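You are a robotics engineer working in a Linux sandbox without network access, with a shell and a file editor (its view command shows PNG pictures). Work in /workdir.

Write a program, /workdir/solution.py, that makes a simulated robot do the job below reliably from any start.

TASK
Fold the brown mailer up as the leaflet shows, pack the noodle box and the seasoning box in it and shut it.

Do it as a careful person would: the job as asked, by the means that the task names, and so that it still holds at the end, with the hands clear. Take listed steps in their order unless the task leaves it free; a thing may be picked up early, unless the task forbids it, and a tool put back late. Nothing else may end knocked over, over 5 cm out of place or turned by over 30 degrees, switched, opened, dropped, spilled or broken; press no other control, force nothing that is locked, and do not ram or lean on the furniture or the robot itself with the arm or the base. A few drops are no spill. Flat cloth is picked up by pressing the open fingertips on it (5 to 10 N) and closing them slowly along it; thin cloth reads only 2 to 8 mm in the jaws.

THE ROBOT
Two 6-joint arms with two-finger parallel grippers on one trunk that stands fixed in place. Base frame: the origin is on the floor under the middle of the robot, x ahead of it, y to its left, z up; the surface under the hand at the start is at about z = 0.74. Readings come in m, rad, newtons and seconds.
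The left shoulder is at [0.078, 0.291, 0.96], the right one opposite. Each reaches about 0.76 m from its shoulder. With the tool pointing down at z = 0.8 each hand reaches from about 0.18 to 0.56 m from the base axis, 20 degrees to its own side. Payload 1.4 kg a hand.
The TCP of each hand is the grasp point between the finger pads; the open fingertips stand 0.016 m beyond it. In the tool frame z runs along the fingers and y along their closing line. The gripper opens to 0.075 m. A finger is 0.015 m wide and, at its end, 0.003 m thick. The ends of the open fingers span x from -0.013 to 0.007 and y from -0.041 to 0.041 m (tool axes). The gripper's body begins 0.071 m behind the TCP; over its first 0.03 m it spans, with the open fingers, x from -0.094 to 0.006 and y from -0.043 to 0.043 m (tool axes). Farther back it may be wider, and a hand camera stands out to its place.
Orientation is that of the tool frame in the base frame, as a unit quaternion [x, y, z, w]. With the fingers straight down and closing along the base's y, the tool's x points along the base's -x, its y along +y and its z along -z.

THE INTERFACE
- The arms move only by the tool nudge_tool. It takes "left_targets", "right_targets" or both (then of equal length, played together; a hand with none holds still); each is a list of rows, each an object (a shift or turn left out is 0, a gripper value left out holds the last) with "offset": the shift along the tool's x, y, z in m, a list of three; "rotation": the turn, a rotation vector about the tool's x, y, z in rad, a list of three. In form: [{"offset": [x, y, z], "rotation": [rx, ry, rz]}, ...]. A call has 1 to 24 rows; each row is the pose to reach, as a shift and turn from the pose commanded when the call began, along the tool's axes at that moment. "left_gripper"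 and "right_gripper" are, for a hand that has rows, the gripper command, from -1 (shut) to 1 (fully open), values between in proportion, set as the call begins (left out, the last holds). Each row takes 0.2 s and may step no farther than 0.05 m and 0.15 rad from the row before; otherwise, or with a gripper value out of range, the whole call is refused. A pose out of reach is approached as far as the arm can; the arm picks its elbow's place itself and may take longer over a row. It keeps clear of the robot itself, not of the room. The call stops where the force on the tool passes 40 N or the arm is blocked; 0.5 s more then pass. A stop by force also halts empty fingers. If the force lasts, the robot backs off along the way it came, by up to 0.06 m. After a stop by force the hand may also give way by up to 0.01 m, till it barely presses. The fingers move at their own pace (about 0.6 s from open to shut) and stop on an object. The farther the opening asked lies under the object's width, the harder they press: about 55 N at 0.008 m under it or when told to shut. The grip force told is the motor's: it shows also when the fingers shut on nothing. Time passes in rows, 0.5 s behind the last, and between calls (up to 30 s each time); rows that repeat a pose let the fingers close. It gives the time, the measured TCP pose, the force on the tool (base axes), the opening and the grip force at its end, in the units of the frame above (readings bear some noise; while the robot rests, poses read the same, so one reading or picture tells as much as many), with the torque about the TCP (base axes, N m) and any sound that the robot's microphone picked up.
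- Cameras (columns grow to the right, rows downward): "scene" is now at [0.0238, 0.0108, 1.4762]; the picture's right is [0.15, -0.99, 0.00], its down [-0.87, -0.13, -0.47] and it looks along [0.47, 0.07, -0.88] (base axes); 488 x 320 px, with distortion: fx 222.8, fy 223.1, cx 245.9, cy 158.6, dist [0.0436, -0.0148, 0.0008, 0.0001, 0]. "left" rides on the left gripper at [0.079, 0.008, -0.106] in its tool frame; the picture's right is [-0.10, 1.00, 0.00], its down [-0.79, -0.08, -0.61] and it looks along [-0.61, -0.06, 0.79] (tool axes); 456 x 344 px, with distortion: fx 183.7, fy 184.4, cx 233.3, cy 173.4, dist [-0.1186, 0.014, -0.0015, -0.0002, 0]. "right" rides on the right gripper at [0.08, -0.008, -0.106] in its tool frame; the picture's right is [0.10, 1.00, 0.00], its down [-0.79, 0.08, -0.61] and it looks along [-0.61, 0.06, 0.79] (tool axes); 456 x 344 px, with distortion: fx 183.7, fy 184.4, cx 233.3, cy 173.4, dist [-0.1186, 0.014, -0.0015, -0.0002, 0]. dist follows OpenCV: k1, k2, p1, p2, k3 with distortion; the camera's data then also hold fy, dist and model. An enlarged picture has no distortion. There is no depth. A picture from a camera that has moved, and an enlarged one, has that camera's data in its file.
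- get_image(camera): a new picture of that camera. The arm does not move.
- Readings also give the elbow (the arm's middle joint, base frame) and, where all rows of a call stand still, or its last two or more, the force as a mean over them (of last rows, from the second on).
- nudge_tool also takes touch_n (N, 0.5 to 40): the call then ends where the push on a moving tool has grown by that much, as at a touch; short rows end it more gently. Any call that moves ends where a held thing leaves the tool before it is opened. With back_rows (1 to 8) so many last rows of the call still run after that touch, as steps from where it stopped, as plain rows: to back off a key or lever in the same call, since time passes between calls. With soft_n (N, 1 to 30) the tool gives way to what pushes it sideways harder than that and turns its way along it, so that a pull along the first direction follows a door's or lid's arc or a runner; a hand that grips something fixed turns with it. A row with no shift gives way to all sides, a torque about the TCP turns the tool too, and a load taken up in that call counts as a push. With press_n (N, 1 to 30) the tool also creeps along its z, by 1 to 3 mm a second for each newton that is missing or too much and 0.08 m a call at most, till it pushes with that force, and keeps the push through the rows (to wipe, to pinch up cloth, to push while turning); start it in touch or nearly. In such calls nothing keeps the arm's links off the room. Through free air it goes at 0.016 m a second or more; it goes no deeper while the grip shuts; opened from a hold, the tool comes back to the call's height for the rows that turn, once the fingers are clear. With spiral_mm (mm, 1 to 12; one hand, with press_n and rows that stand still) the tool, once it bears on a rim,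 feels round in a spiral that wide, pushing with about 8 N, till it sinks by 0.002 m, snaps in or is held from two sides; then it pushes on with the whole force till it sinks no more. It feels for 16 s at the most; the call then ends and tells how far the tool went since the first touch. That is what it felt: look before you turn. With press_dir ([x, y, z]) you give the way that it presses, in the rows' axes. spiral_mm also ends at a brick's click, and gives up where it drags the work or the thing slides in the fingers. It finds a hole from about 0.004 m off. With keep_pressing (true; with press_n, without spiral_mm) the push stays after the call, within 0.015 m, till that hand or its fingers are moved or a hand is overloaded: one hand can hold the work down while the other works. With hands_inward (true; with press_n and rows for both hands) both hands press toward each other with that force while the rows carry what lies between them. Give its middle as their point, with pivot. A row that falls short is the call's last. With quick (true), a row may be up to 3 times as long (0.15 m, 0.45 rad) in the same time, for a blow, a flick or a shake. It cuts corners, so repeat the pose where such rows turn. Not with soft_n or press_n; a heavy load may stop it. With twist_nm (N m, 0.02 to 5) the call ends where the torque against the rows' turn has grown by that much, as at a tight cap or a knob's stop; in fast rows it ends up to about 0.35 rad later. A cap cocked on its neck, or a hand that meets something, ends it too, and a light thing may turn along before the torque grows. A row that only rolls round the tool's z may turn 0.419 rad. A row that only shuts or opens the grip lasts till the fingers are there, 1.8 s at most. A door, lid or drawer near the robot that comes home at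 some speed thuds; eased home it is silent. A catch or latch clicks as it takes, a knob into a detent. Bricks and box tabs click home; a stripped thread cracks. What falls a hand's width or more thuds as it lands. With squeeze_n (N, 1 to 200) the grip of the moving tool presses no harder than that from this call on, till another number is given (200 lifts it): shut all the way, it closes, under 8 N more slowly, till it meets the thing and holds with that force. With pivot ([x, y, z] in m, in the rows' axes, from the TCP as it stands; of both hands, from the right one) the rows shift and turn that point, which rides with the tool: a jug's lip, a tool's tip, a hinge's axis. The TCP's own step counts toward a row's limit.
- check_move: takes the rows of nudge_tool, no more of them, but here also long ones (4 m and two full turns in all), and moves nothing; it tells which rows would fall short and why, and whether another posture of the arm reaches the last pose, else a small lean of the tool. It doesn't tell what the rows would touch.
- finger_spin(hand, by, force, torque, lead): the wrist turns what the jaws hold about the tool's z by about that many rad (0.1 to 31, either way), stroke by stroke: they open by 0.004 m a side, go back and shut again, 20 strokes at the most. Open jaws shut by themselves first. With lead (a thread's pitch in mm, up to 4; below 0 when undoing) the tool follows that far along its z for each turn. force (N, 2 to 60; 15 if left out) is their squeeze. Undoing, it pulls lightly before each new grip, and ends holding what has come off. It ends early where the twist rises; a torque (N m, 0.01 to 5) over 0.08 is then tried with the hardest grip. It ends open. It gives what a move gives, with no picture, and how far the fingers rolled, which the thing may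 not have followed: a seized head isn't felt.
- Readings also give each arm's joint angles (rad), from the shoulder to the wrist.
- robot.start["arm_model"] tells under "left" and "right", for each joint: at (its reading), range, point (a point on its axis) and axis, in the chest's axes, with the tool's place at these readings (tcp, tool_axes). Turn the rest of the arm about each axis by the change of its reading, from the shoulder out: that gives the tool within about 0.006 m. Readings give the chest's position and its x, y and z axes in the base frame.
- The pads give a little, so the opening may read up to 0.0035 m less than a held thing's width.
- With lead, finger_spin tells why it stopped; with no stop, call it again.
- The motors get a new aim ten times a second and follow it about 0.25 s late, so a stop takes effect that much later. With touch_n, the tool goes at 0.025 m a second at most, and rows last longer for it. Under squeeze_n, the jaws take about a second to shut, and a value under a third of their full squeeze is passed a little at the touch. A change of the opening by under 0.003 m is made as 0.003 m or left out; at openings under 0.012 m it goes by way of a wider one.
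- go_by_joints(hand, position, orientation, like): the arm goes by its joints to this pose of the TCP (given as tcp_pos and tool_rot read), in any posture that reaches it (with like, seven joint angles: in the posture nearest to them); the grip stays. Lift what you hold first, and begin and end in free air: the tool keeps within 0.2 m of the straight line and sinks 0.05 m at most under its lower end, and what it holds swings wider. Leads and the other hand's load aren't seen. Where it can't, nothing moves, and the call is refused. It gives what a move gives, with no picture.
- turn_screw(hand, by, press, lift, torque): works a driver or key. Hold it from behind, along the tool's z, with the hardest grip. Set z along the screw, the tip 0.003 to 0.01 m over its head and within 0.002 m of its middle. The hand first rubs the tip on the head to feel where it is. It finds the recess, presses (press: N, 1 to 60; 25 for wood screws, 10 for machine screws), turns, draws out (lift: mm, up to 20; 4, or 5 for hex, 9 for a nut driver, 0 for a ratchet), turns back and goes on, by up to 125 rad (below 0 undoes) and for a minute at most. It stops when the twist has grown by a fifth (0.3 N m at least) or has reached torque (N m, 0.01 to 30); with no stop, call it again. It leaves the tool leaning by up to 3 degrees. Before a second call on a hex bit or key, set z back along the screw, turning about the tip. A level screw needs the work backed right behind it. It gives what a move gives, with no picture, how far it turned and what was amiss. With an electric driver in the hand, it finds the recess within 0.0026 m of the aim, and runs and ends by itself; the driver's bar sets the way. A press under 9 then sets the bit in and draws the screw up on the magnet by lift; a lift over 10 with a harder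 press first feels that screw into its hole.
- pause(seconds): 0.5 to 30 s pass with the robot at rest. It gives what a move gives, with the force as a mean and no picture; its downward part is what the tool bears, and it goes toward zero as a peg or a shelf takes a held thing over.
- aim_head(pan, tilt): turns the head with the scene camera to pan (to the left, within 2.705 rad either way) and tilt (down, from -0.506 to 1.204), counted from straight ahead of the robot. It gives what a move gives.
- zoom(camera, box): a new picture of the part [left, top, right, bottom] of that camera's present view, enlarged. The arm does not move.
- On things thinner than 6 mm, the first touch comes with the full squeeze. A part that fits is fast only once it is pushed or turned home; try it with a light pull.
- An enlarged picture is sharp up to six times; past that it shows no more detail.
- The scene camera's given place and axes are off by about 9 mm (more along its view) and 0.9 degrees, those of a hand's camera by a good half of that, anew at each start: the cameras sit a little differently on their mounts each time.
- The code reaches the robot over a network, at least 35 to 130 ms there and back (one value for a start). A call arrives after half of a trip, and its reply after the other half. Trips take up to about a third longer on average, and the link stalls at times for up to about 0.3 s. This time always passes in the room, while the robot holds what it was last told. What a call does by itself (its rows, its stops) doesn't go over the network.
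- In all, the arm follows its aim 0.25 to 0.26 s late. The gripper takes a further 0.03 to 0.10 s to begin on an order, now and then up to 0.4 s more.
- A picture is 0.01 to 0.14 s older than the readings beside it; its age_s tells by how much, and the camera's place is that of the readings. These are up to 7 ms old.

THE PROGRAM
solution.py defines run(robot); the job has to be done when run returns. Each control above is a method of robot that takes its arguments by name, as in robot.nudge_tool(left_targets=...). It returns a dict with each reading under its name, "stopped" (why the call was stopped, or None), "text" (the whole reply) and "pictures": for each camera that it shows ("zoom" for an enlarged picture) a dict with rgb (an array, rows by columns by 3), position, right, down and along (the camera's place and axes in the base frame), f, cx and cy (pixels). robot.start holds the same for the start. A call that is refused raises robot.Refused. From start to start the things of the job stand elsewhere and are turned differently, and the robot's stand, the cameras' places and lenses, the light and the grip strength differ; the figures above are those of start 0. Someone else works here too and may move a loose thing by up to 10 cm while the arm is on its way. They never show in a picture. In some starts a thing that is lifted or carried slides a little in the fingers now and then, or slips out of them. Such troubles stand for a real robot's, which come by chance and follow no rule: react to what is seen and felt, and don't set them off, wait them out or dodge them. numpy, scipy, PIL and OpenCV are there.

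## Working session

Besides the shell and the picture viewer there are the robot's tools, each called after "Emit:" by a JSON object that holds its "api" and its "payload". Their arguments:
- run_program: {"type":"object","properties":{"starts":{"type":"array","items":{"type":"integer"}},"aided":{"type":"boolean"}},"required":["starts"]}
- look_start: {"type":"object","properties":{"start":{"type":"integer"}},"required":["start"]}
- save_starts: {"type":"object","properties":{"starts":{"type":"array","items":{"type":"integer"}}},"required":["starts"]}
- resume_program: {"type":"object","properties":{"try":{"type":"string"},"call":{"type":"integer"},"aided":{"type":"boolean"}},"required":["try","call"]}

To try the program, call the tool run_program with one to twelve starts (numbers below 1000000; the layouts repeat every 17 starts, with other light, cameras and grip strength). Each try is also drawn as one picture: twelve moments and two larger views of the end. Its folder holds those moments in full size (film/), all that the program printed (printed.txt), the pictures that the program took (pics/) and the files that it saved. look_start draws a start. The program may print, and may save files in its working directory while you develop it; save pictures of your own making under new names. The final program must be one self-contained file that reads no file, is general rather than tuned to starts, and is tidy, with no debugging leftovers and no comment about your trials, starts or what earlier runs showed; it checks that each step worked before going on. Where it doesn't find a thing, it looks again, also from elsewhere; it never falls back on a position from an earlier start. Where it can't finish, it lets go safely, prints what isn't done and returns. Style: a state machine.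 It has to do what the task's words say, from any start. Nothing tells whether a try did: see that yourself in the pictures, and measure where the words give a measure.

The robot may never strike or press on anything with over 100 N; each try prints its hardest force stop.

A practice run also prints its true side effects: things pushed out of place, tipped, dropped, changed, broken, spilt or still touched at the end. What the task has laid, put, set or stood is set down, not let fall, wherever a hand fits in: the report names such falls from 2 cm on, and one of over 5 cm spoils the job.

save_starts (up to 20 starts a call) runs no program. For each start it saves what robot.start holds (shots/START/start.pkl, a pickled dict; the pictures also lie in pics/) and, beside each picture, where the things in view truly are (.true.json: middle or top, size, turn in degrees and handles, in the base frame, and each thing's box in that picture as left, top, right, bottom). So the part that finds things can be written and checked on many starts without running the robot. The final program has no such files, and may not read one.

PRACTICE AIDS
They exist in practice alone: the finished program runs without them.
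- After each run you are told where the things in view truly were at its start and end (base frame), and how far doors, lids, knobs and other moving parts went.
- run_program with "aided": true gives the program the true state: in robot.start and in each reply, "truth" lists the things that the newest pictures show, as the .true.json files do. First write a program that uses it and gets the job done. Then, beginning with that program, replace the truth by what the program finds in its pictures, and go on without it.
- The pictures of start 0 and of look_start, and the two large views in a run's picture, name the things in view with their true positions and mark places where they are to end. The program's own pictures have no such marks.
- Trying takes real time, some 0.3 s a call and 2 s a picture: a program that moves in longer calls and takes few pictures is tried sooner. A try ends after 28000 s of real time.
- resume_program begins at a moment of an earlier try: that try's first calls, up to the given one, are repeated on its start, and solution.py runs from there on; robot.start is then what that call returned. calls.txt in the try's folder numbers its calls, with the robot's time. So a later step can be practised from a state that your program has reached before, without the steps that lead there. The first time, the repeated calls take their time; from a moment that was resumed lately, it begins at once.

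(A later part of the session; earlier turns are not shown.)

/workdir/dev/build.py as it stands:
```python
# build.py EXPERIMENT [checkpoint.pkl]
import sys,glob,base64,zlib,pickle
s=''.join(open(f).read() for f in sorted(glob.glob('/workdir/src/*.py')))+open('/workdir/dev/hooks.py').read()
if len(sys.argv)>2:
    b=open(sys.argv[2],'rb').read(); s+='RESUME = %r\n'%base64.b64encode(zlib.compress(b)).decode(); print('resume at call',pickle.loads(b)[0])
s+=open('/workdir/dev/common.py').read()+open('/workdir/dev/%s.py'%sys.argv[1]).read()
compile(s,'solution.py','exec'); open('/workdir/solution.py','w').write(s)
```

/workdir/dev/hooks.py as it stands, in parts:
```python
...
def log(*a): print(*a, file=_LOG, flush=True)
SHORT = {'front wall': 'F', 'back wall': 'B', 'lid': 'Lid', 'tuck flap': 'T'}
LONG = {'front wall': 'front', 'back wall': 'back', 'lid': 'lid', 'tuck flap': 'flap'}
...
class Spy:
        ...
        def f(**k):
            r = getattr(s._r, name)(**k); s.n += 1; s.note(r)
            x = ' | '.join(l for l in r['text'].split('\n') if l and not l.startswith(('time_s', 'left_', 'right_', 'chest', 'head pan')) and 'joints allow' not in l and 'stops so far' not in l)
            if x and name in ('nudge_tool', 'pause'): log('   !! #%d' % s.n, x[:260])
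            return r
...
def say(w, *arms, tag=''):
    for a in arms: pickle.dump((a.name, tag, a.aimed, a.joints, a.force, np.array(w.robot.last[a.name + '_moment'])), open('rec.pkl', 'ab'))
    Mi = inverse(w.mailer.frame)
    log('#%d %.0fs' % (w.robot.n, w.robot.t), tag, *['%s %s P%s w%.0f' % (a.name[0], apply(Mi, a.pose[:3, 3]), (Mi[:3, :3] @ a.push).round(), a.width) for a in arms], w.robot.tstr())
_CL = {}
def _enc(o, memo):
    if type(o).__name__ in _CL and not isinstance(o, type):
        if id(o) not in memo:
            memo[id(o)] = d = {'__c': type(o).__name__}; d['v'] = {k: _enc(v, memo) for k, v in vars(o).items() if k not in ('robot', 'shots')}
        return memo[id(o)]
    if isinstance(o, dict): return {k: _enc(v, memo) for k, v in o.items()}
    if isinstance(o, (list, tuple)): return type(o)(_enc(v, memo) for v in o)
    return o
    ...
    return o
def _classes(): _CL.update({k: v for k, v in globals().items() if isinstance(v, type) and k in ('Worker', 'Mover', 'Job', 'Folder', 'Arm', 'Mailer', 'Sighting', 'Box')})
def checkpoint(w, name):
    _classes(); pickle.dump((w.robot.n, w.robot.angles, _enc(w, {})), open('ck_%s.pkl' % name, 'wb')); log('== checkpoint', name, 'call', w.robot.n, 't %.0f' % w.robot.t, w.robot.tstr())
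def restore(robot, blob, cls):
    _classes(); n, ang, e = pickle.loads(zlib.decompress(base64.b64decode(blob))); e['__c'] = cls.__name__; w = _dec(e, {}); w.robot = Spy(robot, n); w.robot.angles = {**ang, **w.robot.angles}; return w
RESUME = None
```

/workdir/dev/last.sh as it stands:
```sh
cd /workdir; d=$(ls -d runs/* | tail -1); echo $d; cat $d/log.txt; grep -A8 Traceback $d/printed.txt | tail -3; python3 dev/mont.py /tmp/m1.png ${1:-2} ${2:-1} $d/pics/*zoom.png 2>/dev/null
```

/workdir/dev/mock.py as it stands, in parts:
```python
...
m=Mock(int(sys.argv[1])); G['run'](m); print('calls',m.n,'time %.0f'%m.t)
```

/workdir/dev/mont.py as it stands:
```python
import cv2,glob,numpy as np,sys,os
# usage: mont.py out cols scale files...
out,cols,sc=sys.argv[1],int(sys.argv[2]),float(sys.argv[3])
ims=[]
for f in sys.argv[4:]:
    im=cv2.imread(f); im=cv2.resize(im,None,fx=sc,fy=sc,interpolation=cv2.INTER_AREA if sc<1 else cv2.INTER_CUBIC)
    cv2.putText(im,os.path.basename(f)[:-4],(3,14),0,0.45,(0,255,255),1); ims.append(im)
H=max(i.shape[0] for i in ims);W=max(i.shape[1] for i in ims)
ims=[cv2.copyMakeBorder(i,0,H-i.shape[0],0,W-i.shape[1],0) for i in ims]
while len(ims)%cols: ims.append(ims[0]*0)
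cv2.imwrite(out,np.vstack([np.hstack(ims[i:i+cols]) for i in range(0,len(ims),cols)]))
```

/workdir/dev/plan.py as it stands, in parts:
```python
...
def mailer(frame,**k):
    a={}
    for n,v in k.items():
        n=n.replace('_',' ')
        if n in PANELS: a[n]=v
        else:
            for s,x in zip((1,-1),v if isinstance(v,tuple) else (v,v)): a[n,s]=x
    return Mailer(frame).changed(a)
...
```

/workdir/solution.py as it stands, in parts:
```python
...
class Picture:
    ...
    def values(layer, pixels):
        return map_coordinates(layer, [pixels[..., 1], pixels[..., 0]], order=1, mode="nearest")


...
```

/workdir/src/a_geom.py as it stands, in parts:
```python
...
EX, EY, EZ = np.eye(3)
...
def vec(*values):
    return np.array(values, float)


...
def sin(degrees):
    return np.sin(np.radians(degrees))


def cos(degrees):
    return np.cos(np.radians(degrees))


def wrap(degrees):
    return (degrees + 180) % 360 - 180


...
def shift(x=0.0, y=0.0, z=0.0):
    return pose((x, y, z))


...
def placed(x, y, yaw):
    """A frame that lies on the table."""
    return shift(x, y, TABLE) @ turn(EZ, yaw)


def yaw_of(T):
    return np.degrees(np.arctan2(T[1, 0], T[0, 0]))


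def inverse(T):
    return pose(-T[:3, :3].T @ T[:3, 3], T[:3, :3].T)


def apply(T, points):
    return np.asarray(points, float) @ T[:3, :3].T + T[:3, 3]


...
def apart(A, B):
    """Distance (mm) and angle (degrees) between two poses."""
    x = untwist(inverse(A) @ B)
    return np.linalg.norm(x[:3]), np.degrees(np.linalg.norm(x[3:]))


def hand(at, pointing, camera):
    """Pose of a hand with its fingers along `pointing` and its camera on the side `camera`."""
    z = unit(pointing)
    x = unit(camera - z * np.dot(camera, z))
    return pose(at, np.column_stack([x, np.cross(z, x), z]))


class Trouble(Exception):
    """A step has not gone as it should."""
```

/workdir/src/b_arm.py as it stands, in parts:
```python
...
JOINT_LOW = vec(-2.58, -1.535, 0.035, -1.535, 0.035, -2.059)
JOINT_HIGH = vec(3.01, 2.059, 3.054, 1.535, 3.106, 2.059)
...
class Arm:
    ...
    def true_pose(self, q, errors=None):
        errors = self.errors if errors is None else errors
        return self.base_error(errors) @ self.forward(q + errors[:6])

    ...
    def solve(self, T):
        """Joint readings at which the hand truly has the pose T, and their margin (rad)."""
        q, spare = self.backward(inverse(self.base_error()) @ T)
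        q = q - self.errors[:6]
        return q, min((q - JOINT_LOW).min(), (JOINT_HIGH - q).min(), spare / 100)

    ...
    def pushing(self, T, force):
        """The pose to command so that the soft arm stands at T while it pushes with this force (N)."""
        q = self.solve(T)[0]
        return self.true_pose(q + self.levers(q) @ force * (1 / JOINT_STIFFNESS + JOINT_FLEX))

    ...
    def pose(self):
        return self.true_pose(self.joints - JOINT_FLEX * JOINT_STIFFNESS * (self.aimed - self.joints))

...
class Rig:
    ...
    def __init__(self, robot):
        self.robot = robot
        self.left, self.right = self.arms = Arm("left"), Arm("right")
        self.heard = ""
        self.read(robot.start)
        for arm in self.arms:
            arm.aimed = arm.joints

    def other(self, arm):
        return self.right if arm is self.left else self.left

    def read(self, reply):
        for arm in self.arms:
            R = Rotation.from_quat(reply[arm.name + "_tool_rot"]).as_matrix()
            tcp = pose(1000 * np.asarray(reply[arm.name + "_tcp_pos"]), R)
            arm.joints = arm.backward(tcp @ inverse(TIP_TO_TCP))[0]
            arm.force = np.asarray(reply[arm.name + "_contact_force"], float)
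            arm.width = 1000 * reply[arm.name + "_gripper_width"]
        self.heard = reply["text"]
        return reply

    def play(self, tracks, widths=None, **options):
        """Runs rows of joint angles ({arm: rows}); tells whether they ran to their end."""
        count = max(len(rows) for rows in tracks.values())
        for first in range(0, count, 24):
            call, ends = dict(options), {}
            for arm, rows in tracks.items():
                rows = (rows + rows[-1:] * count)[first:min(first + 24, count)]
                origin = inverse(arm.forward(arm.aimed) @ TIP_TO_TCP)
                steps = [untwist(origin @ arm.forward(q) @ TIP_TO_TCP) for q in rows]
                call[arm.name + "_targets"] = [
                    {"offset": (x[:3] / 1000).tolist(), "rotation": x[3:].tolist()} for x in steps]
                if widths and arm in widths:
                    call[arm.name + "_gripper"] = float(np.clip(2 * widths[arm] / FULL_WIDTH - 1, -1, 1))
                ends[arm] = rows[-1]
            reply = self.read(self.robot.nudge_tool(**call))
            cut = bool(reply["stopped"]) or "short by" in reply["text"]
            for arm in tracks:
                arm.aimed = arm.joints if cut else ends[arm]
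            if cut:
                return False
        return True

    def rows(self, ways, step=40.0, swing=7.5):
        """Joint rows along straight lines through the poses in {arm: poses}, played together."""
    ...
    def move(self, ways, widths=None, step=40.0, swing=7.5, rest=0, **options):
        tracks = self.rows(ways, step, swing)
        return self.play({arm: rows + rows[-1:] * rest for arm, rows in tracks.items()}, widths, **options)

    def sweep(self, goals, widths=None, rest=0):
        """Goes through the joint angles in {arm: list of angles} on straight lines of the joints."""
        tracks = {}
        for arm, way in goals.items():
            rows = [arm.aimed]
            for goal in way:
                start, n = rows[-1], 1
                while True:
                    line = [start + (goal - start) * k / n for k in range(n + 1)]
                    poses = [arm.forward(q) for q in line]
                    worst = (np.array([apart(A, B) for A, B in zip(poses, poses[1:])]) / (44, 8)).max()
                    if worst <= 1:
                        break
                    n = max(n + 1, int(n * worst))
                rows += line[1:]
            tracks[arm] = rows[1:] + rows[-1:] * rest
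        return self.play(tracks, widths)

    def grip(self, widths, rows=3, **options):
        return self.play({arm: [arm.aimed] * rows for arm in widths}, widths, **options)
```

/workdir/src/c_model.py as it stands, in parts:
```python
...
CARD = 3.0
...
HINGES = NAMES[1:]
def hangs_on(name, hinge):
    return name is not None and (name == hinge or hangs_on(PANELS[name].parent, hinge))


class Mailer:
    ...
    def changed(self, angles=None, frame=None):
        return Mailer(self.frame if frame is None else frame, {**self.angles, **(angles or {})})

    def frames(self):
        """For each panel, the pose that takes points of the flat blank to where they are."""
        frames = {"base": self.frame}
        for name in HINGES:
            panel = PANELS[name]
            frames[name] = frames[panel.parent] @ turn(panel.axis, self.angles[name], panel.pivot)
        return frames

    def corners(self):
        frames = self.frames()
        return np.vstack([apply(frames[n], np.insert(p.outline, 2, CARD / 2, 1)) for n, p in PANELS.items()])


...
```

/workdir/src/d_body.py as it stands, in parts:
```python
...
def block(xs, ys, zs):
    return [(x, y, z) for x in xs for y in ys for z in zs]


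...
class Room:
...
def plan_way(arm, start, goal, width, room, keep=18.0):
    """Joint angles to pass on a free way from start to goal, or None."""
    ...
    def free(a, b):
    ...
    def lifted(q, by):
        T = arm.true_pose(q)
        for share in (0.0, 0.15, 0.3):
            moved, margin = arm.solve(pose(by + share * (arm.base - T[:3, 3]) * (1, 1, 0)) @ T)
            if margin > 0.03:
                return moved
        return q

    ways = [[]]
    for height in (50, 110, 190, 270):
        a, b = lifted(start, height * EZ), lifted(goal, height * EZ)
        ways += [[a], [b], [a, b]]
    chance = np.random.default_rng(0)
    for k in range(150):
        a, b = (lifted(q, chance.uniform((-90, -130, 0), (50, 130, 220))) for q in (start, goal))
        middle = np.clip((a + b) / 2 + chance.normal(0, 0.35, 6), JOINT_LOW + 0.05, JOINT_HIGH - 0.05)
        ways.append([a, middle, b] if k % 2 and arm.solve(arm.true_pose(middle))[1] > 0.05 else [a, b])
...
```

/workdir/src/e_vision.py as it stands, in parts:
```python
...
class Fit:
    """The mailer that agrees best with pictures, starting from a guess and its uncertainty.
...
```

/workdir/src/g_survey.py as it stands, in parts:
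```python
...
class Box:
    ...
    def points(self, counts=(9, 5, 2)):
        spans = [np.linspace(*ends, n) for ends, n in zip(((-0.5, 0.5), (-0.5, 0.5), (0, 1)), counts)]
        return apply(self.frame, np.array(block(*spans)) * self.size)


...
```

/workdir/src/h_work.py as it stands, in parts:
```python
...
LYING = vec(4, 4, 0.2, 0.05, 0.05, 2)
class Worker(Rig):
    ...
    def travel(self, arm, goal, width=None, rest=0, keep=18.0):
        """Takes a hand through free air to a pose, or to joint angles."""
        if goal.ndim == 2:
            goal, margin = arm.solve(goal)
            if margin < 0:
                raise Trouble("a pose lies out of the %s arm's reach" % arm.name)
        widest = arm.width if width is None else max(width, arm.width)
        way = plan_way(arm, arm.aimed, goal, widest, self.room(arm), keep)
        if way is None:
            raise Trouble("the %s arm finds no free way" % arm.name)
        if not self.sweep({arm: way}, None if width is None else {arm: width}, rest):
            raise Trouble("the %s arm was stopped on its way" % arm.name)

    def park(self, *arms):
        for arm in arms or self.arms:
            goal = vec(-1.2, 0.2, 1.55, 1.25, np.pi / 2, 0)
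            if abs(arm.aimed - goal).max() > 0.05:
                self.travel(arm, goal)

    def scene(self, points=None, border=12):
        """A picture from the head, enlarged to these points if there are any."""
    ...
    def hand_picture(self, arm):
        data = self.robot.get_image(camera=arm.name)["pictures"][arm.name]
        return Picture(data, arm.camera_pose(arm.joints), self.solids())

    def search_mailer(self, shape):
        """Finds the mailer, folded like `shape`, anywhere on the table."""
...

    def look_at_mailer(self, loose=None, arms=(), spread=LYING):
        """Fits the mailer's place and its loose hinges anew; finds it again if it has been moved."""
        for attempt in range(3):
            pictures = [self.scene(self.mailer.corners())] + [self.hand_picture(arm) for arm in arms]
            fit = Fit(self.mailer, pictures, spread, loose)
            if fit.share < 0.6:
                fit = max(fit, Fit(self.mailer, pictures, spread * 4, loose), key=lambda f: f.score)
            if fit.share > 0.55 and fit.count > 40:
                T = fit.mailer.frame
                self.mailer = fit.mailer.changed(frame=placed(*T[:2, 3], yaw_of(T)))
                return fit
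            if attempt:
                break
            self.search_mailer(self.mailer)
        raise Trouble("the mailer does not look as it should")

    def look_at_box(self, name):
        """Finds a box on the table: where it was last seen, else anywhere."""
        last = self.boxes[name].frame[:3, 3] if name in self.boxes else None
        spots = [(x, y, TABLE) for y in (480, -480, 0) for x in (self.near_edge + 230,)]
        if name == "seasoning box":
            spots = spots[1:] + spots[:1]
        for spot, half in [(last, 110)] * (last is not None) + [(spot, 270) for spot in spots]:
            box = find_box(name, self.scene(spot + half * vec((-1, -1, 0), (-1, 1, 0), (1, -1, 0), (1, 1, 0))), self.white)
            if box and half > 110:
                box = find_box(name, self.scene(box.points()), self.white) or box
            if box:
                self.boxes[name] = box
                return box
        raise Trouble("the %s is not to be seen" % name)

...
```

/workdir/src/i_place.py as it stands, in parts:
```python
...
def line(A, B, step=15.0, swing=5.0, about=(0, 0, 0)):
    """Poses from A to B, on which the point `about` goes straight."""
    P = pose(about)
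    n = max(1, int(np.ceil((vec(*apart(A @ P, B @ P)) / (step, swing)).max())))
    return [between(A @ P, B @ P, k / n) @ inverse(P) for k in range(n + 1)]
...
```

```bash
cd /workdir
python3 - <<'E'
import re
p='/workdir/src/b_arm.py'; s=open(p).read()
s=s.replace('''        """Runs rows of joint angles ({arm: rows}); tells whether they ran to their end."""''','''        """Runs rows of joint angles ({arm: rows}) to their end."""''')
s=s.replace('''            cut = bool(reply["stopped"]) or "short by" in reply["text"]
            for arm in tracks:
                arm.aimed = arm.joints if cut else ends[arm]
            if cut:
                return False
        return True
''','''            if reply["stopped"] or "short by" in reply["text"]:
                self.settle()
                raise Trouble("a move was cut short: %s" % (reply["stopped"] or "out of reach"))
            for arm in tracks:
                arm.aimed = ends[arm]
''')
s=s.replace('''        self.read(robot.start)
        for arm in self.arms:
            arm.aimed = arm.joints
''','''        self.read(robot.start)
        self.settle()

    def settle(self):
        """After a stop, as at the start, the arms are told to be where they are."""
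        for arm in self.arms:
            arm.aimed = arm.joints
''')
s=s.replace("        return self.play({arm: rows + rows[-1:] * rest","        self.play({arm: rows + rows[-1:] * rest").replace("        return self.play(tracks, widths)","        self.play(tracks, widths)").replace("        return self.play({arm: [arm.aimed] * rows","        self.play({arm: [arm.aimed] * rows")
s=s.replace('''        self.heard = reply["text"]
        return reply
''','''        self.heard += reply["text"]
        return reply
''')
open(p,'w').write(s)
p='/workdir/src/h_work.py'; s=open(p).read()
s=s.replace('''        if not self.sweep({arm: way}, None if width is None else {arm: width}, rest):
            raise Trouble("the %s arm was stopped on its way" % arm.name)
''','''        self.sweep({arm: way}, None if width is None else {arm: width}, rest)
''')
a=s.index("    def look_at_mailer"); b=s.index("    def look_at_box")
s=s[:a]+'''    def look_at_mailer(self, *guesses, arms=(), spread=LYING):
        """Fits the mailer's place and creases anew, also from these guesses of the creases last worked on."""
        for attempt in range(2):
            known = self.mailer
            shapes = [known] + [known.changed(guess) for guess in guesses]
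            pictures = [self.scene(np.vstack([shape.corners() for shape in shapes]))]
            pictures += [self.hand_picture(arm) for arm in arms]
            loose = {h: 3.0 for h in HINGES if any(abs(a) > 5 and hangs_on(h, n) for n, a in known.angles.items())}
            loose.update({h: 9.0 for guess in guesses for h in guess})
            fit = max((Fit(shape, pictures, spread, loose) for shape in shapes), key=lambda f: f.score)
            if fit.share < 0.6:
                fit = max(fit, Fit(fit.mailer, pictures, spread * 4, loose), key=lambda f: f.score)
            if fit.share > 0.5 and fit.count > 40:
                T = fit.mailer.frame
                self.mailer = fit.mailer.changed(frame=placed(*T[:2, 3], yaw_of(T)))
                seen_log(self, fit, loose)
                return fit
            seen_log(self, fit, loose)
            if not attempt:
                self.search_mailer(known)
        raise Trouble("the mailer does not look as it should")

'''+s[b:]
open(p,'w').write(s)
p='/workdir/dev/hooks.py'; s=open(p).read()
s=s.replace("_CL = {}","""def seen_log(w, f, loose):
    R = {v: SHORT[k] for k, v in LONG.items()}; m = w.robot.now.get('brown mailer'); T = f.mailer.frame
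    off = '' if not m else 'off%s %.1f' % ((T[:2, 3] - 1000 * np.array(m['centre'][:2])).round(), wrap(yaw_of(T) - m['yaw']))
    log('   look#%d %.2f n%d' % (w.robot.n, f.share, f.count), off, ' '.join('%s=%.0f/%.0f' % (R[h], f.mailer.angles[h], w.robot.angles.get(h, 0)) for h in HINGES if abs(f.mailer.angles[h] - w.robot.angles.get(h, 0)) > 2.5 or loose.get(h, 0) > 5))
_CL = {}""")
s=s.replace("('robot', 'shots')","('robot', 'shots')").replace("w.robot.angles = {**ang, **w.robot.angles}; return w","w.robot.angles = {**ang, **w.robot.angles}; w.heard = ''; return w")
s=s.replace("_classes(); pickle.dump((w.robot.n","w.heard = ''; _classes(); pickle.dump((w.robot.n")
s=s.replace("'Folder', 'Arm'","'Folder', 'Packer', 'Arm'")
open(p,'w').write(s)
E
cat > src/j_fold.py <<'E'


# ---------------------------------------------------------------- folding

FINGER_END = np.array(block((-9, 6), (-3, 3), (0,)), float)
PEEL_WIDTH = 30.0


def set_angle(folded):
    """The angle to which a crease springs back after it has been held at this fold."""
    return 0.64 * folded - 7


def attitude(azimuth, lean, camera, side=1):
    """A hand that leans from the vertical to point toward an azimuth, with its camera toward another.

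    The azimuths count from the mailer's x axis, or from its mirror image if `side` is -1.
    """
    pointing = vec(side * cos(azimuth) * sin(lean), sin(azimuth) * sin(lean), -cos(lean))
    return hand((0, 0, 0), pointing, vec(side * cos(camera), sin(camera), 0))


def schedule(side, *keys):
    """The attitude for each angle of a crease, from keys (angle, azimuth, lean, camera)."""
    angles, *columns = zip(*keys)
    return lambda angle: attitude(*(np.interp(angle, angles, c) for c in columns), side)


def touching(point, direction, turned):
    """Pose of a shut hand whose fingers' end meets a face at this point, going in this direction."""
    R = pose(R=turned[:3, :3])
    return pose(point - direction * (apply(R, FINGER_END) @ direction).max()) @ R


class Folder(Mover):

    def arm_toward(self, direction):
        """The arm on the side to which this direction of the mailer's frame points."""
        return self.left if (self.mailer.frame[:3, :3] @ direction)[1] > 0 else self.right

    def approach(self, arm, T, width):
        """Goes to a pose near the mailer and makes sure that the mailer still lies there."""
        before = self.mailer.frame
        self.travel(arm, T, width, keep=10)
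        self.look_at_mailer()
        far, turned = apart(before, self.mailer.frame)
        if far > 6 or turned > 3:
            raise Trouble("the mailer has been moved")

    def hold_down(self, arm, spot, turned, force):
        """Pins the mailer with shut fingertips on a spot that lies flat on the table."""
        T = self.mailer.frame @ touching(vec(*spot, CARD), -EZ, turned)
        self.approach(arm, T @ shift(z=-45), 0)
        self.move({arm: [T @ shift(z=-8), T, arm.pushing(shift(z=-2) @ T, -force * EZ)]}, step=10, rest=1)
        say(self, arm, tag="hold")
        if abs(arm.pose[2, 3] - T[2, 3]) > 7 or arm.push[2] > -force / 2:
            raise Trouble("the %s hand does not bear on the card" % arm.name)

    def pinch(self, arm, grasp, opening=26.0):
        """Takes an upright panel between the fingers; `grasp` is the hand's pose in the mailer's frame."""
        self.approach(arm, self.mailer.frame @ grasp @ shift(z=-55), opening)
        T = self.mailer.frame @ grasp
        self.move({arm: [T @ shift(z=-45), T]}, step=15, rest=1)
        self.grip({arm: 0})
        say(self, arm, tag="pinch")

    def let_go(self, arm, opening=None):
        """Eases a hand off the card and draws it back along its fingers."""
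        T = arm.pose
        self.move({arm: [T]}, opening and {arm: opening}, step=10, rest=3 if opening else 0)
        self.move({arm: [T @ shift(z=-8), T @ shift(z=-55)]}, step=20)

    def peel(self, arm, edge, inward, length, force, camera):
        """Bends a flat panel up by the friction of a finger that presses on its free edge.

        `inward` is the azimuth from the edge to the crease, `force` what it takes to break the crease.
        """
        frame = self.mailer.frame
        turned, edge = pose(R=frame[:3, :3]) @ attitude(inward, 4, camera), apply(frame, (*edge, 0))
        inward = frame[:3, :3] @ vec(cos(inward), sin(inward), 0)
        radial = 2.7 * force

        def finger_at(along, height):
            return pose(edge + (along + PEEL_WIDTH / 2) * inward + (height + 1) * EZ) @ turned

        self.travel(arm, finger_at(-14, 35), PEEL_WIDTH)
        self.move({arm: [finger_at(-14, 8), arm.pushing(finger_at(-14, -3), -5 * EZ),
                         arm.pushing(finger_at(-2, -3), (radial + 1) * inward - 4 * EZ)]}, step=8, rest=1)
        say(self, arm, tag="edge")
        way = []
        for a in range(5, 51, 5):
            across = force * min(1, a / 20)
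            push = (radial * cos(a) + across * sin(a)) * inward + (across * cos(a) - radial * sin(a)) * EZ
            way.append(arm.pushing(finger_at(length * (1 - cos(a)) - 2, length * sin(a)), push))
        self.move({arm: way}, step=9, rest=1)
        say(self, arm, tag="peeled")
        top = length * sin(50)
        self.move({arm: [finger_at(length * (1 - cos(50)), top + 2), finger_at(-18, top + 12), finger_at(-25, top + 30)]},
                  step=12)

    def bearing(self, angles, panel, spot, turned):
        """Pose of a shut hand that bears on a spot of a panel's outer face when the mailer is folded so."""
        frame = self.mailer.changed(angles).frames()[panel]
        return touching(apply(frame, (*spot, 0)), frame[:3, 2], self.mailer.frame @ turned), frame[:3, 2]

    def bend(self, arm, hinge, spot, turned, start, goal, seconds=10.0):
        """Pushes a panel round its crease from the angle `start` to `goal`, lets the fold set and leaves it."""
        way = []
        for angle in np.linspace(start, goal, int((goal - start) / 9) + 2):
            T, normal = self.bearing({hinge: angle}, hinge, spot, turned(angle))
            way.append(arm.pushing(T, 2.0 * min(1, (angle - start) / 30) * normal))
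        self.move({arm: way}, step=12, rest=2)
        for _ in range(2):
            short = (T[:3, 3] - arm.pose[:3, 3]) @ normal
            say(self, arm, tag="bend %s %.0f short %.1f" % (hinge, goal, short))
            if short < 1.0:
                break
            self.move({arm: [pose(min(short, 4) * normal) @ arm.aim]}, rest=1)
        self.read(self.robot.pause(seconds=seconds))
        say(self, arm, tag="held")
        back = np.linspace(goal, set_angle(goal) - 16, 7)
        self.move({arm: [self.bearing({hinge: a}, hinge, spot, turned(a))[0] for a in back]}, step=15)
        self.mailer = self.mailer.changed({hinge: set_angle(goal)})

    def look_at_crease(self, hinge, top=110):
        self.look_at_mailer(*[{hinge: a} for a in range(0, top, 22) if abs(a - self.mailer.angles[hinge]) > 11])
        return self.mailer.angles[hinge]
E
cat > src/k_steps.py <<'E'


# ---------------------------------------------------------------- the leaflet's steps

class Packer(Folder):

    @property
    def far(self):
        """The end of the mailer's x axis that points away from the robot, while its lid lies to a side."""
        return 1 if self.mailer.frame[0, 0] > 0 else -1

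    def lift_flap(self):
        """Bends the tuck flap a little, so that a finger gets under the lid."""
        holder, worker = self.arm_toward(-EY), self.arm_toward(EY)
        self.hold_down(holder, (0, 195), attitude(90, 45, 180, self.far), 20)
        self.peel(worker, (0, 293.6), 270, 56.6, 5.2, 90 + 90 * self.far)
        self.let_go(holder)
        self.mailer = self.mailer.changed({"flap": 18})
        self.look_at_crease("flap", 40)

    def lift_front(self):
        holder, worker = self.arm_toward(EY), self.arm_toward(-EY)
        self.hold_down(holder, (30 * self.far, 0), attitude(270, 45, 180, self.far), 20)
        self.peel(worker, (30 * self.far, -121), 90, 62, 5.3, 90 + 90 * self.far)
        self.let_go(holder)
        self.mailer = self.mailer.changed({"front": 18})
        self.look_at_crease("front", 40)

    def fold_back(self):
        holder, worker = self.arm_toward(-EY), self.arm_toward(EY)
        self.hold_down(holder, (0, -32), attitude(90, 58, 180, self.far), 15)
        outward = self.mailer.frame[:3, 1]
        if self.mailer.angles["back"] < 40:
            start, flap = self.mailer.angles["back"], self.mailer.angles["flap"]

            def under_flap(back, lid, flap):
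                angles = {"back": back, "lid": lid, "flap": flap}
                return self.bearing(angles, "flap", (0, 275), attitude(270, 55, 180, self.far))

            T = under_flap(start, 0, flap - 9)[0]
            self.travel(worker, pose(35 * outward + 25 * EZ) @ T, 0)
            self.move({worker: [pose(30 * outward) @ T, T]}, step=12)
            way = [under_flap(a, 12 * min(1, (a - start) / 24), flap + 5 * min(1, (a - start) / 24))
                   for a in (start + 4, start + 8, *np.linspace(start + 12, 104, 13))]
            self.move({worker: [worker.pushing(T, normal) for T, normal in way]}, step=20, rest=1)
            say(self, worker, tag="raise")
            self.read(self.robot.pause(seconds=5))
            self.move({worker: [under_flap(a, lid, flap)[0] for a, lid in ((92, 9), (80, 5), (68, 2), (56, 0), (44, 0))]},
                      step=25)
            self.mailer = self.mailer.changed({"back": 54})
            if self.look_at_crease("back") < 40:
                raise Trouble("the back wall does not come up")
        turned = schedule(self.far, (95, 270, 65, 180), (140, 270, 35, 180))
        start = self.mailer.angles["back"] - 10
        T = self.bearing({"back": start}, "back", (0, 108), turned(start))[0]
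        self.travel(worker, pose(80 * outward + 5 * EZ) @ T, 0, keep=8)
        self.bend(worker, "back", (0, 108), turned, start, 145)
        self.move({worker: [pose(60 * outward + 10 * EZ) @ worker.pose]})
        self.let_go(holder)
        self.look_at_crease("back")

    def fold_front(self):
        holder, worker = self.arm_toward(EY), self.arm_toward(-EY)
        self.park(holder)
        self.hold_down(holder, (-35 * self.far, 20), attitude(8, 35, 180, self.far), 12)
        outward, spot = -self.mailer.frame[:3, 1], (30 * self.far, -106)
        turned = schedule(self.far, (95, 90, 55, 180), (145, 90, 42, 180))
        start = self.mailer.angles["front"] - 10
        T = self.bearing({"front": start}, "front", spot, turned(start))[0]
        self.travel(worker, pose(30 * outward + 25 * EZ) @ T, 0)
        self.move({worker: [pose(25 * outward) @ T]})
        self.bend(worker, "front", spot, turned, start, 145)
        self.move({worker: [pose(40 * outward + 40 * EZ) @ worker.pose]})
        self.let_go(holder)
        self.park()
        self.look_at_crease("front")

    def front_grasp(self, x, lean, side):
        """A hand that pinches the front wall and leans toward this end of it."""
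        wall = inverse(self.mailer.frame) @ self.mailer.frames()["front"]
        return pose(apply(wall, (x * side, -98, CARD / 2))) @ attitude(180, lean, 0, side)

    def face_front(self):
        """Turns the mailer by its front wall so that this faces the robot."""
        arm, grasp = self.arm_toward(EY), self.front_grasp(35, 20, -self.far)
        self.pinch(arm, grasp)
        goal = placed(380, 0, -90)
        self.move({arm: [T @ grasp for T in line(self.mailer.frame, goal)]}, step=20, swing=5, rest=2)
        say(self, arm, tag="turned")
        self.let_go(arm, 26)
        self.mailer = self.mailer.changed(frame=goal)
        self.park(arm)
        self.look_at_mailer(spread=LYING * 2)

    def fold_ears(self, side):
        worker, holder = self.arm_toward(side * EX), self.arm_toward(-side * EX)
        self.pinch(holder, self.front_grasp(62, 30, -side))
        ears = {("back ear", side): (83, schedule(side, (20, 193, 49, 285), (135, 120, 47, 263))),
                ("front ear", side): (-83, schedule(side, (20, 163, 40, 217), (135, 178, 38, 195)))}
        for ear, (y, turned) in ears.items():
            self.look_at_mailer()
            spot, start = (137 * side, y), self.mailer.angles[ear] - 14
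            T = self.bearing({ear: start}, ear, spot, turned(start))[0]
            self.travel(worker, T @ shift(z=-40), 0, keep=8)
            self.bend(worker, ear, spot, turned, start, 138)
            self.move({worker: [worker.pose @ shift(z=-60)]})
            self.look_at_crease(ear)
        self.park(worker)
        self.let_go(holder, 26)
        self.park(holder)
        self.look_at_mailer()
E
cat > dev/common.py <<'E'
def steps(robot, *names):
  w=restore(robot,RESUME,Packer)
  try:
    for n in names:
      name,*a=n.split(); log('--',n); getattr(w,name)(*map(int,a)); checkpoint(w,n.replace(' ','_'))
  except Exception: log(traceback.format_exc()[-700:])
E
cat > dev/x4.py <<'E'
def run(robot): steps(robot,'lift_flap','lift_front','fold_back','fold_front','face_front','fold_ears 1','fold_ears -1')
E
python3 dev/build.py x4 runs/020_start0/ck_flat.pkl; cat dev/mock.py
```

```text
resume at call 115
# dry run: ideal robot, checks reach only.  usage: mock.py start
import sys,pickle,json,glob,numpy as np,os
os.chdir('/tmp'); G={}; exec(open('/workdir/solution.py').read(),G)
from scipy.spatial.transform import Rotation as Rot
class Mock:
    Refused=Exception
    def __init__(s,i):
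        s.start=pickle.load(open(f'/workdir/shots/{i}/start.pkl','rb'));T={}
        for f in glob.glob(f'/workdir/shots/{i}/pics/*.true.json'):
            for t in json.load(open(f))['things']: T[t['name']]=t
        s.start['truth']=list(T.values()); s.st=dict(s.start); s.t=0;s.n=0
    def nudge_tool(s,**k):
        s.n+=1
        for h in('left','right'):
            rows=k.get(h+'_targets')
            if not rows: continue
            p=np.array(s.st[h+'_tcp_pos']);R=Rot.from_quat(s.st[h+'_tool_rot']).as_matrix();w=9
            for r in rows:
                q=p+R@np.array(r.get('offset',[0,0,0]));Q=R@Rot.from_rotvec(r.get('rotation',[0,0,0])).as_matrix()
                j,m=G['ik'](h,q,Q)
                if m<w: w=m;jw=j
            if w<0.03: print('call',s.n,h,'margin %.2f'%w,jw.round(2),q.round(3))
            s.st[h+'_tcp_pos']=q;s.st[h+'_tool_rot']=Rot.from_matrix(Q).as_quat();n=len(rows)
        s.t+=0.2*n+0.6
        return dict(s.st)
    def __getattr__(s,n): return lambda **k: dict(s.st,pictures=dict(s.start['pictures'],zoom=s.start['pictures']['scene']))
m=Mock(int(sys.argv[1])); G['run'](m); print('calls',m.n,'time %.0f'%m.t)
```

```bash
cd /workdir && cat > dev/dry.py <<'E'
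# dry run of solution.py: ideal arms, no pictures
import os,sys,types; os.chdir('/tmp'); G={}; exec(compile(open('/workdir/solution.py').read(),'solution.py','exec'),G); np=G['np']
G['log']=print; G['say']=lambda *a,**k:None; G['checkpoint']=lambda *a:None
n=[0,0]
def play(s,tracks,widths=None,**o):
    n[0]+=1; n[1]+=max(map(len,tracks.values()))
    for a,r in tracks.items(): a.aimed=a.joints=r[-1]
    for a,w in (widths or {}).items(): a.width=max(w,3.0) if 'squeeze_n' not in o else 52.0
G['Rig'].play=play; G['Rig'].read=lambda s,r:None
G['Arm'].push=property(lambda s:np.array([0,0,-20.]))
G['Arm'].pushing=lambda s,T,f:T
G['Worker'].look_at_mailer=lambda s,*a,**k:None
G['Worker'].look_at_box=lambda s,n:s.boxes[n]
G['Worker'].hand_picture=lambda s,a:None
G['find_box']=lambda name,*a,**k:W[0].boxes[name]
W=[]; _r=G['restore']
def restore(*a): W.append(_r(*a)); return W[0]
G['restore']=restore
class R:
    start={}; Refused=Exception
    def __getattr__(s,n): return lambda **k:{'text':''}
G['run'](R()); print('calls',n[0],'rows',n[1])
E
time python3 dev/dry.py
```

```text
-- lift_flap
-- lift_front
place(' ','_'))
                                    ~~~~~~~~~~~~~~~^^^^^^^^^^^^^
  File "solution.py", line 1417, in lift_front
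    self.hold_down(holder, (30 * self.far, 0), attitude(270, 45, 180, self.far), 20)
    ~~~~~~~~~~~~~~^^^^^^^^^^^^^^^^^^^^^^^^^^^^^^^^^^^^^^^^^^^^^^^^^^^^^^^^^^^^^^^^^^
  File "solution.py", line 1320, in hold_down
    self.approach(arm, T @ shift(z=-45), 0)
    ~~~~~~~~~~~~~^^^^^^^^^^^^^^^^^^^^^^^^^^
  File "solution.py", line 1311, in approach
    self.travel(arm, T, width, keep=10)
    ~~~~~~~~~~~^^^^^^^^^^^^^^^^^^^^^^^^
  File "solution.py", line 972, in travel
    raise Trouble("the %s arm finds no free way" % arm.name)
Trouble: the left arm finds no free way

calls 8 rows 77
real	0m9.900s
user	0m9.910s
sys	0m0.095s
```

```bash
cd /workdir && python3 - <<'E'
p='src/k_steps.py'; s=open(p).read()
s=s.replace('''        self.mailer = self.mailer.changed({"flap": 18})
''','''        self.mailer = self.mailer.changed({"flap": 18})
        self.park()
''').replace('''        self.mailer = self.mailer.changed({"front": 18})
''','''        self.mailer = self.mailer.changed({"front": 18})
        self.park()
''').replace('''        self.let_go(holder)
        self.look_at_crease("back")''','''        self.let_go(holder)
        self.park()
        self.look_at_crease("back")''').replace("        self.park(holder)\n        self.hold_down","        self.hold_down")
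open(p,'w').write(s)
E
python3 dev/build.py x4 runs/020_start0/ck_flat.pkl; time python3 dev/dry.py;  python3 dev/build.py x4 runs/020_start1/ck_flat.pkl; time python3 dev/dry.py
```

```text
resume at call 115
-- lift_flap
-- lift_front
-- fold_back
-- fold_front
-- face_front
-- fold_ears 1
-- fold_ears -1
calls 82 rows 906
resume at call 117
-- lift_flap
-- lift_front
-- fold_back
-- fold_front
Traceback (most recent call last):
  File "solution.py", line 1574, in steps
    name,*a=n.split(); log('--',n); getattr(w,name)(*map(int,a)); checkpoint(w,n.replace(' ','_'))
                                    ~~~~~~~~~~~~~~~^^^^^^^^^^^^^
  File "solution.py", line 1471, in fold_front
    self.park()
    ~~~~~~~~~^^
  File "solution.py", line 979, in park
    self.travel(arm, goal)
    ~~~~~~~~~~~^^^^^^^^^^^
  File "solution.py", line 972, in travel
    raise Trouble("the %s arm finds no free way" % arm.name)
Trouble: the right arm finds no free way

calls 44 rows 483
real	0m5.869s
user	0m6.022s
sys	0m0.048s

real	0m4.435s
user	0m4.614s
sys	0m0.024s
```

```bash
cd /workdir && python3 - <<'E'
p='src/d_body.py'; s=open(p).read()
a=s.index("    ways = [[]]"); 
s=s[:a]+'''    def drawn_back(q, by):
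        moved, margin = arm.solve(arm.true_pose(q) @ shift(z=-by))
        return moved if margin > 0.03 else q

    def ways():
        yield []
        for back in (0, 60):
            for height in (50, 110, 190, 270):
                first, last = drawn_back(start, back), drawn_back(goal, back)
                a, b = lifted(first, height * EZ), lifted(last, height * EZ)
                yield from ([first, a], [b, last], [first, a, b, last])
        chance = np.random.default_rng(0)
        for k in range(150):
            a, b = (lifted(q, chance.uniform((-90, -130, 0), (50, 130, 220))) for q in (start, goal))
            middle = np.clip((a + b) / 2 + chance.normal(0, 0.35, 6), JOINT_LOW + 0.05, JOINT_HIGH - 0.05)
            yield [a, middle, b] if k % 2 and arm.solve(arm.true_pose(middle))[1] > 0.05 else [a, b]

    for way in ways():
        stops = [start] + [q for q in way if q is not start and q is not goal] + [goal]
        if all(free(a, b) for a, b in zip(stops, stops[1:])):
            return stops[1:]
    return plan_way(arm, start, goal, width, room, 5.0) if keep > 5 else None
'''
open(p,'w').write(s)
E
for i in 1 3 4 10 14 0; do python3 dev/build.py x4 runs/020_start$i/ck_flat.pkl; python3 dev/dry.py | tail -3; done
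```

```text
resume at call 117
-- fold_ears 1
-- fold_ears -1
calls 82 rows 907
resume at call 153
-- fold_ears 1
-- fold_ears -1
calls 82 rows 919
resume at call 115
-- fold_ears 1
-- fold_ears -1
calls 82 rows 924
resume at call 123
-- fold_ears 1
-- fold_ears -1
calls 82 rows 913
resume at call 108
-- fold_ears 1
-- fold_ears -1
calls 82 rows 930
resume at call 115
-- fold_ears 1
-- fold_ears -1
calls 82 rows 912
```

Emit:
{"api": "resume_program", "payload": {"try": "020_start0", "call": 115, "aided": true}}

```text
start 0: the program ran to its end; ended at 370 s after 55 calls; force stops 1, the hardest at 40 N; side effects: kit box is still touched; picture: runs/028_start0/film.png
truly, at the start (base frame, m): brown mailer middle [0.408, -0.043, 0.741], turned -27.0 degrees; noodle box middle [0.5, 0.472, 0.751], turned 47.0 degrees; brown mailer inside top [0.41, -0.039, 0.743], turned -27.0 degrees; seasoning box middle [0.326, -0.277, 0.749], turned 115.0 degrees; brown mailer front wall middle [0.367, -0.123, 0.741], turned to 0.0 degrees (shut 90.0, open 0.0); brown mailer left front ear middle [0.26, -0.066, 0.741], turned to -0.0 degrees (shut 90.0, open 0.0); brown mailer left outer wall middle [0.293, 0.017, 0.741], turned to -0.0 degrees (shut 90.0, open 0.0); brown mailer left back ear middle [0.342, 0.092, 0.741], turned to 0.0 degrees (shut 90.0, open 0.0); brown mailer left lid wing middle [0.393, 0.168, 0.741], turned to 0.0 degrees (shut 90.0, open 0.0); brown mailer left wall top middle [0.262, 0.033, 0.741], turned to -0.0 degrees (shut 90.0, open 0.0); brown mailer left inner wall middle [0.231, 0.049, 0.741], turned to -0.0 degrees (shut 90.0, open 0.0); brown mailer right front ear middle [0.475, -0.178, 0.741], turned to -0.0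 degrees (shut 90.0, open 0.0); brown mailer back wall middle [0.45, 0.038, 0.741], turned to -0.0 degrees (shut 90.0, open 0.0); brown mailer right outer wall middle [0.524, -0.103, 0.741], turned to -0.0 degrees (shut 90.0, open 0.0); brown mailer lid middle [0.491, 0.117, 0.741], turned to -0.0 degrees (shut 90.0, open 0.0); brown mailer right wall top middle [0.554, -0.119, 0.741], turned to 0.0 degrees (shut 90.0, open 0.0)
truly, at the end (base frame, m): brown mailer middle [0.39, -0.025, 0.741], turned -3.0 degrees; noodle box middle [0.464, 0.47, 0.751], turned 1.0 degrees; brown mailer inside top [0.39, -0.021, 0.743], turned -3.0 degrees; seasoning box middle [0.32, -0.453, 0.749], turned 180.0 degrees; brown mailer front wall middle [0.385, -0.114, 0.751], turned to 16.8 degrees (shut 90.0, open 0.0); brown mailer back wall middle [0.393, 0.037, 0.773], turned to 83.6 degrees (shut 90.0, open 0.0); brown mailer left back ear middle [0.273, 0.046, 0.771], turned to -6.7 degrees (shut 90.0, open 0.0); brown mailer left outer wall middle [0.26, -0.018, 0.742], turned to 0.0 degrees (shut 90.0, open 0.0); brown mailer right front ear middle [0.507, -0.119, 0.75], turned to 0.0 degrees (shut 90.0, open 0.0); brown mailer left wall top middle [0.225, -0.017, 0.742], turned to 0.0 degrees (shut 90.0, open 0.0); brown mailer lid middle [0.394, 0.047, 0.861], turned to 0.4 degrees (shut 90.0, open 0.0); brown mailer left lid wing middle [0.284, 0.052, 0.862], turned to 0.7 degrees (shut 90.0, open 0.0); brown mailer left front ear middle [0.265, -0.106, 0.751], turned to 1.0 degrees (shut 90.0, open 0.0); brown mailer left inner wall middle [0.191, -0.015, 0.742], turned to 0.0 degrees (shut 90.0, open 0.0); brown mailer right outer wall middle [0.52, -0.032, 0.742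], turned to 0.0 degrees (shut 90.0, open 0.0); brown mailer right back ear middle [0.514, 0.034, 0.771], turned to -6.7 degrees (shut 90.0, open 0.0)
truly, parts that move: brown mailer front wall turns from 90 (shut) to 0 (open) degrees: 0 at the start, 0 to 44.9 on the way, 16.8 at the end; brown mailer left front ear turns from 90 (shut) to 0 (open) degrees: -0 at the start, -0 to 1.1 on the way, 1 at the end; brown mailer left outer wall turns from 90 (shut) to 0 (open) degrees: -0 at the start, -0 to 0.6 on the way, 0 at the end; brown mailer left back ear turns from 90 (shut) to 0 (open) degrees: 0 at the start, -18.4 to 1.3 on the way, -6.7 at the end; brown mailer left lid wing turns from 90 (shut) to 0 (open) degrees: 0 at the start, 0 to 0.8 on the way, 0.7 at the end; brown mailer left wall top turns from 90 (shut) to 0 (open) degrees: -0 at the start, -0 to -0 on the way, 0 at the end; brown mailer left inner wall turns from 90 (shut) to 0 (open) degrees: -0 at the start, -0 to -0 on the way, 0 at the end; brown mailer right front ear turns from 90 (shut) to 0 (open) degrees: -0 at the start, -0.1 to 0.1 on the way, 0 at the end
```

```bash
cd /workdir; bash dev/last.sh 4 0.7 | cut -c1-190
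```

```text
runs/028_start0
-- lift_flap
   look#118 0.82 n180 off[3. 1.] -0.2 
#119 230s hold r [ -7.4 194.5   4.8] P[  1.   2. -25.] w0 M[395, 0, 742] y-2.0 t0 
#121 237s edge l [ -2.3 277.9   0.1] P[  1. -15.  -5.] w31 M[395, 0, 742] y-2.0 t0 
#122 240s peeled l [ -2.4 260.9  40.9] P[  1. -13.  -1.] w31 M[395, 0, 742] y-2.0 t0 T=46
   look#129 0.83 n267 off[3. 2.] -0.2 T=19/19
== checkpoint lift_flap call 129 t 256 M[390, -27, 742] y-3.0 t0 
-- lift_front
   look#131 0.84 n238 off[3. 2.] -0.3 
#132 264s hold l [26.4  0.5  4.9] P[ -1.  -2. -25.] w0 M[390, -27, 741] y-3.0 t0 Lbe=1 Lfe=1
#134 271s edge r [  27.1 -105.5   -0.2] P[ 1. 15. -3.] w31 M[390, -27, 741] y-3.0 t0 Lbe=1 Lfe=1
#135 274s peeled r [ 27.5 -87.7  44.6] P[ 1. 13. -1.] w31 M[390, -27, 741] y-3.0 t0 F=45 Lbe=1 Lfe=1
   look#141 0.83 n266 off[3. 2.] -0.2 F=16/18
== checkpoint lift_front call 141 t 288 M[390, -27, 741] y-3.0 t0 
-- fold_back
   look#143 0.79 n241 off[3. 2.] -0.2 
#144 296s hold r [ -4.2 -31.9   5.1] P[ -0.   0. -17.] w0 M[390, -26, 741] y-3.0 t0 F=17 Lbe=1 Lfe=1
#148 309s raise l [ -4.7 -33.  195.3] P[ 1. -3. -3.] w0 M[390, -26, 741] y-3.0 t0 B=104 F=17 Lbe=1 Lfe=1 Lid=10 T=26
   look#151 0.78 n225 off[3. 1.] -0.1 B=53/54
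#153 325s bend back 145 short 3.2 l [ 0.  16.1 37.3] P[ 1. -2. -5.] w0 M[390, -26, 741] y-3.0 t0 B=139 F=17 Lbe=-8 Lfe=1 Rbe=-8 T=21
#154 326s bend back 145 short 1.6 l [-0.  14.9 36.2] P[ 1. -3. -7.] w0 M[390, -26, 741] y-3.0 t0 B=141 F=17 Lbe=-12 Lfe=1 Rbe=-12 T=21
#156 338s held l [ 0.2 13.8 34.7] P[ 0. -3. -7.] w0 M[390, -26, 741] y-3.0 t0 B=143 F=17 Lbe=-18 Lfe=1 Rbe=-18 T=21
   look#163 0.82 n250 off[3. 2.] 0.1 B=81/84 Lid=4/0 Rbe=-4/-7 Lbe=-4/-7
== checkpoint fold_back call 163 t 353 M[390, -25, 741] y-3.0 t0 
-- fold_front
   look#166 0.78 n203 off[3. 2.] 0.1 Lid=3/0
#167 364s hold l [-38.4  24.2   4.5] P[  2.  -0. -15.] w0 M[390, -25, 741] y-3.0 t0 B=84 F=17 Lbe=-7 Lfe=1 Rbe=-7
   !! #170 stopped in row 4 (right hand): the force on the tool passed its limit at 40 N (the readings are from after the stop); the commanded pose is now the measured one
^^^^^^^^^^
  File "solution.py", line 1386, in bend
    self.move({arm: way}, step=12, rest=2)
    ~~~~~~~~~^^^^^^^^^^^^^^^^^^^^^^^^^^^^^
  File "solution.py", line 301, in move
    self.play({arm: rows + rows[-1:] * rest for arm, rows in tracks.items()}, widths, **options)
    ~~~~~~~~~^^^^^^^^^^^^^^^^^^^^^^^^^^^^^^^^^^^^^^^^^^^^^^^^^^^^^^^^^^^^^^^^^^^^^^^^^^^^^^^^^^^
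  File "solution.py", line 279, in play
    raise Trouble("a move was cut short: %s" % (reply["stopped"] or "out of reach"))
<run_path>.Trouble: a move was cut short: stopped in row 4 (right hand): the force on the tool passed its limit at 40 N (the readings are from after the stop); the commanded pose is now the 
```

```bash
cd /workdir; sed -n 116,132p runs/028_start0/calls.txt | cut -c1-150; ls runs/028_start0/film; python3 dev/mont.py /tmp/m1.png 3 0.9 runs/028_start0/film/0[0-4]*.png runs/028_start0/film/11*
```

```text
116 225.5 s nudge_tool
117 226.7 s nudge_tool
118 226.8 s zoom
119 230.4 s nudge_tool
120 233.2 s nudge_tool
121 236.7 s nudge_tool
122 239.7 s nudge_tool
123 242.2 s nudge_tool
124 244.4 s nudge_tool
125 245.9 s nudge_tool
126 248.7 s nudge_tool
127 254.3 s nudge_tool
128 255.5 s nudge_tool
129 255.6 s zoom
130 260.6 s nudge_tool
131 260.7 s zoom
132 263.8 s nudge_tool
00_220s.png
01_233s.png
02_246s.png
03_261s.png
04_277s.png
05_293s.png
06_293s.png
07_309s.png
08_326s.png
09_344s.png
10_364s.png
11_370s.png
```

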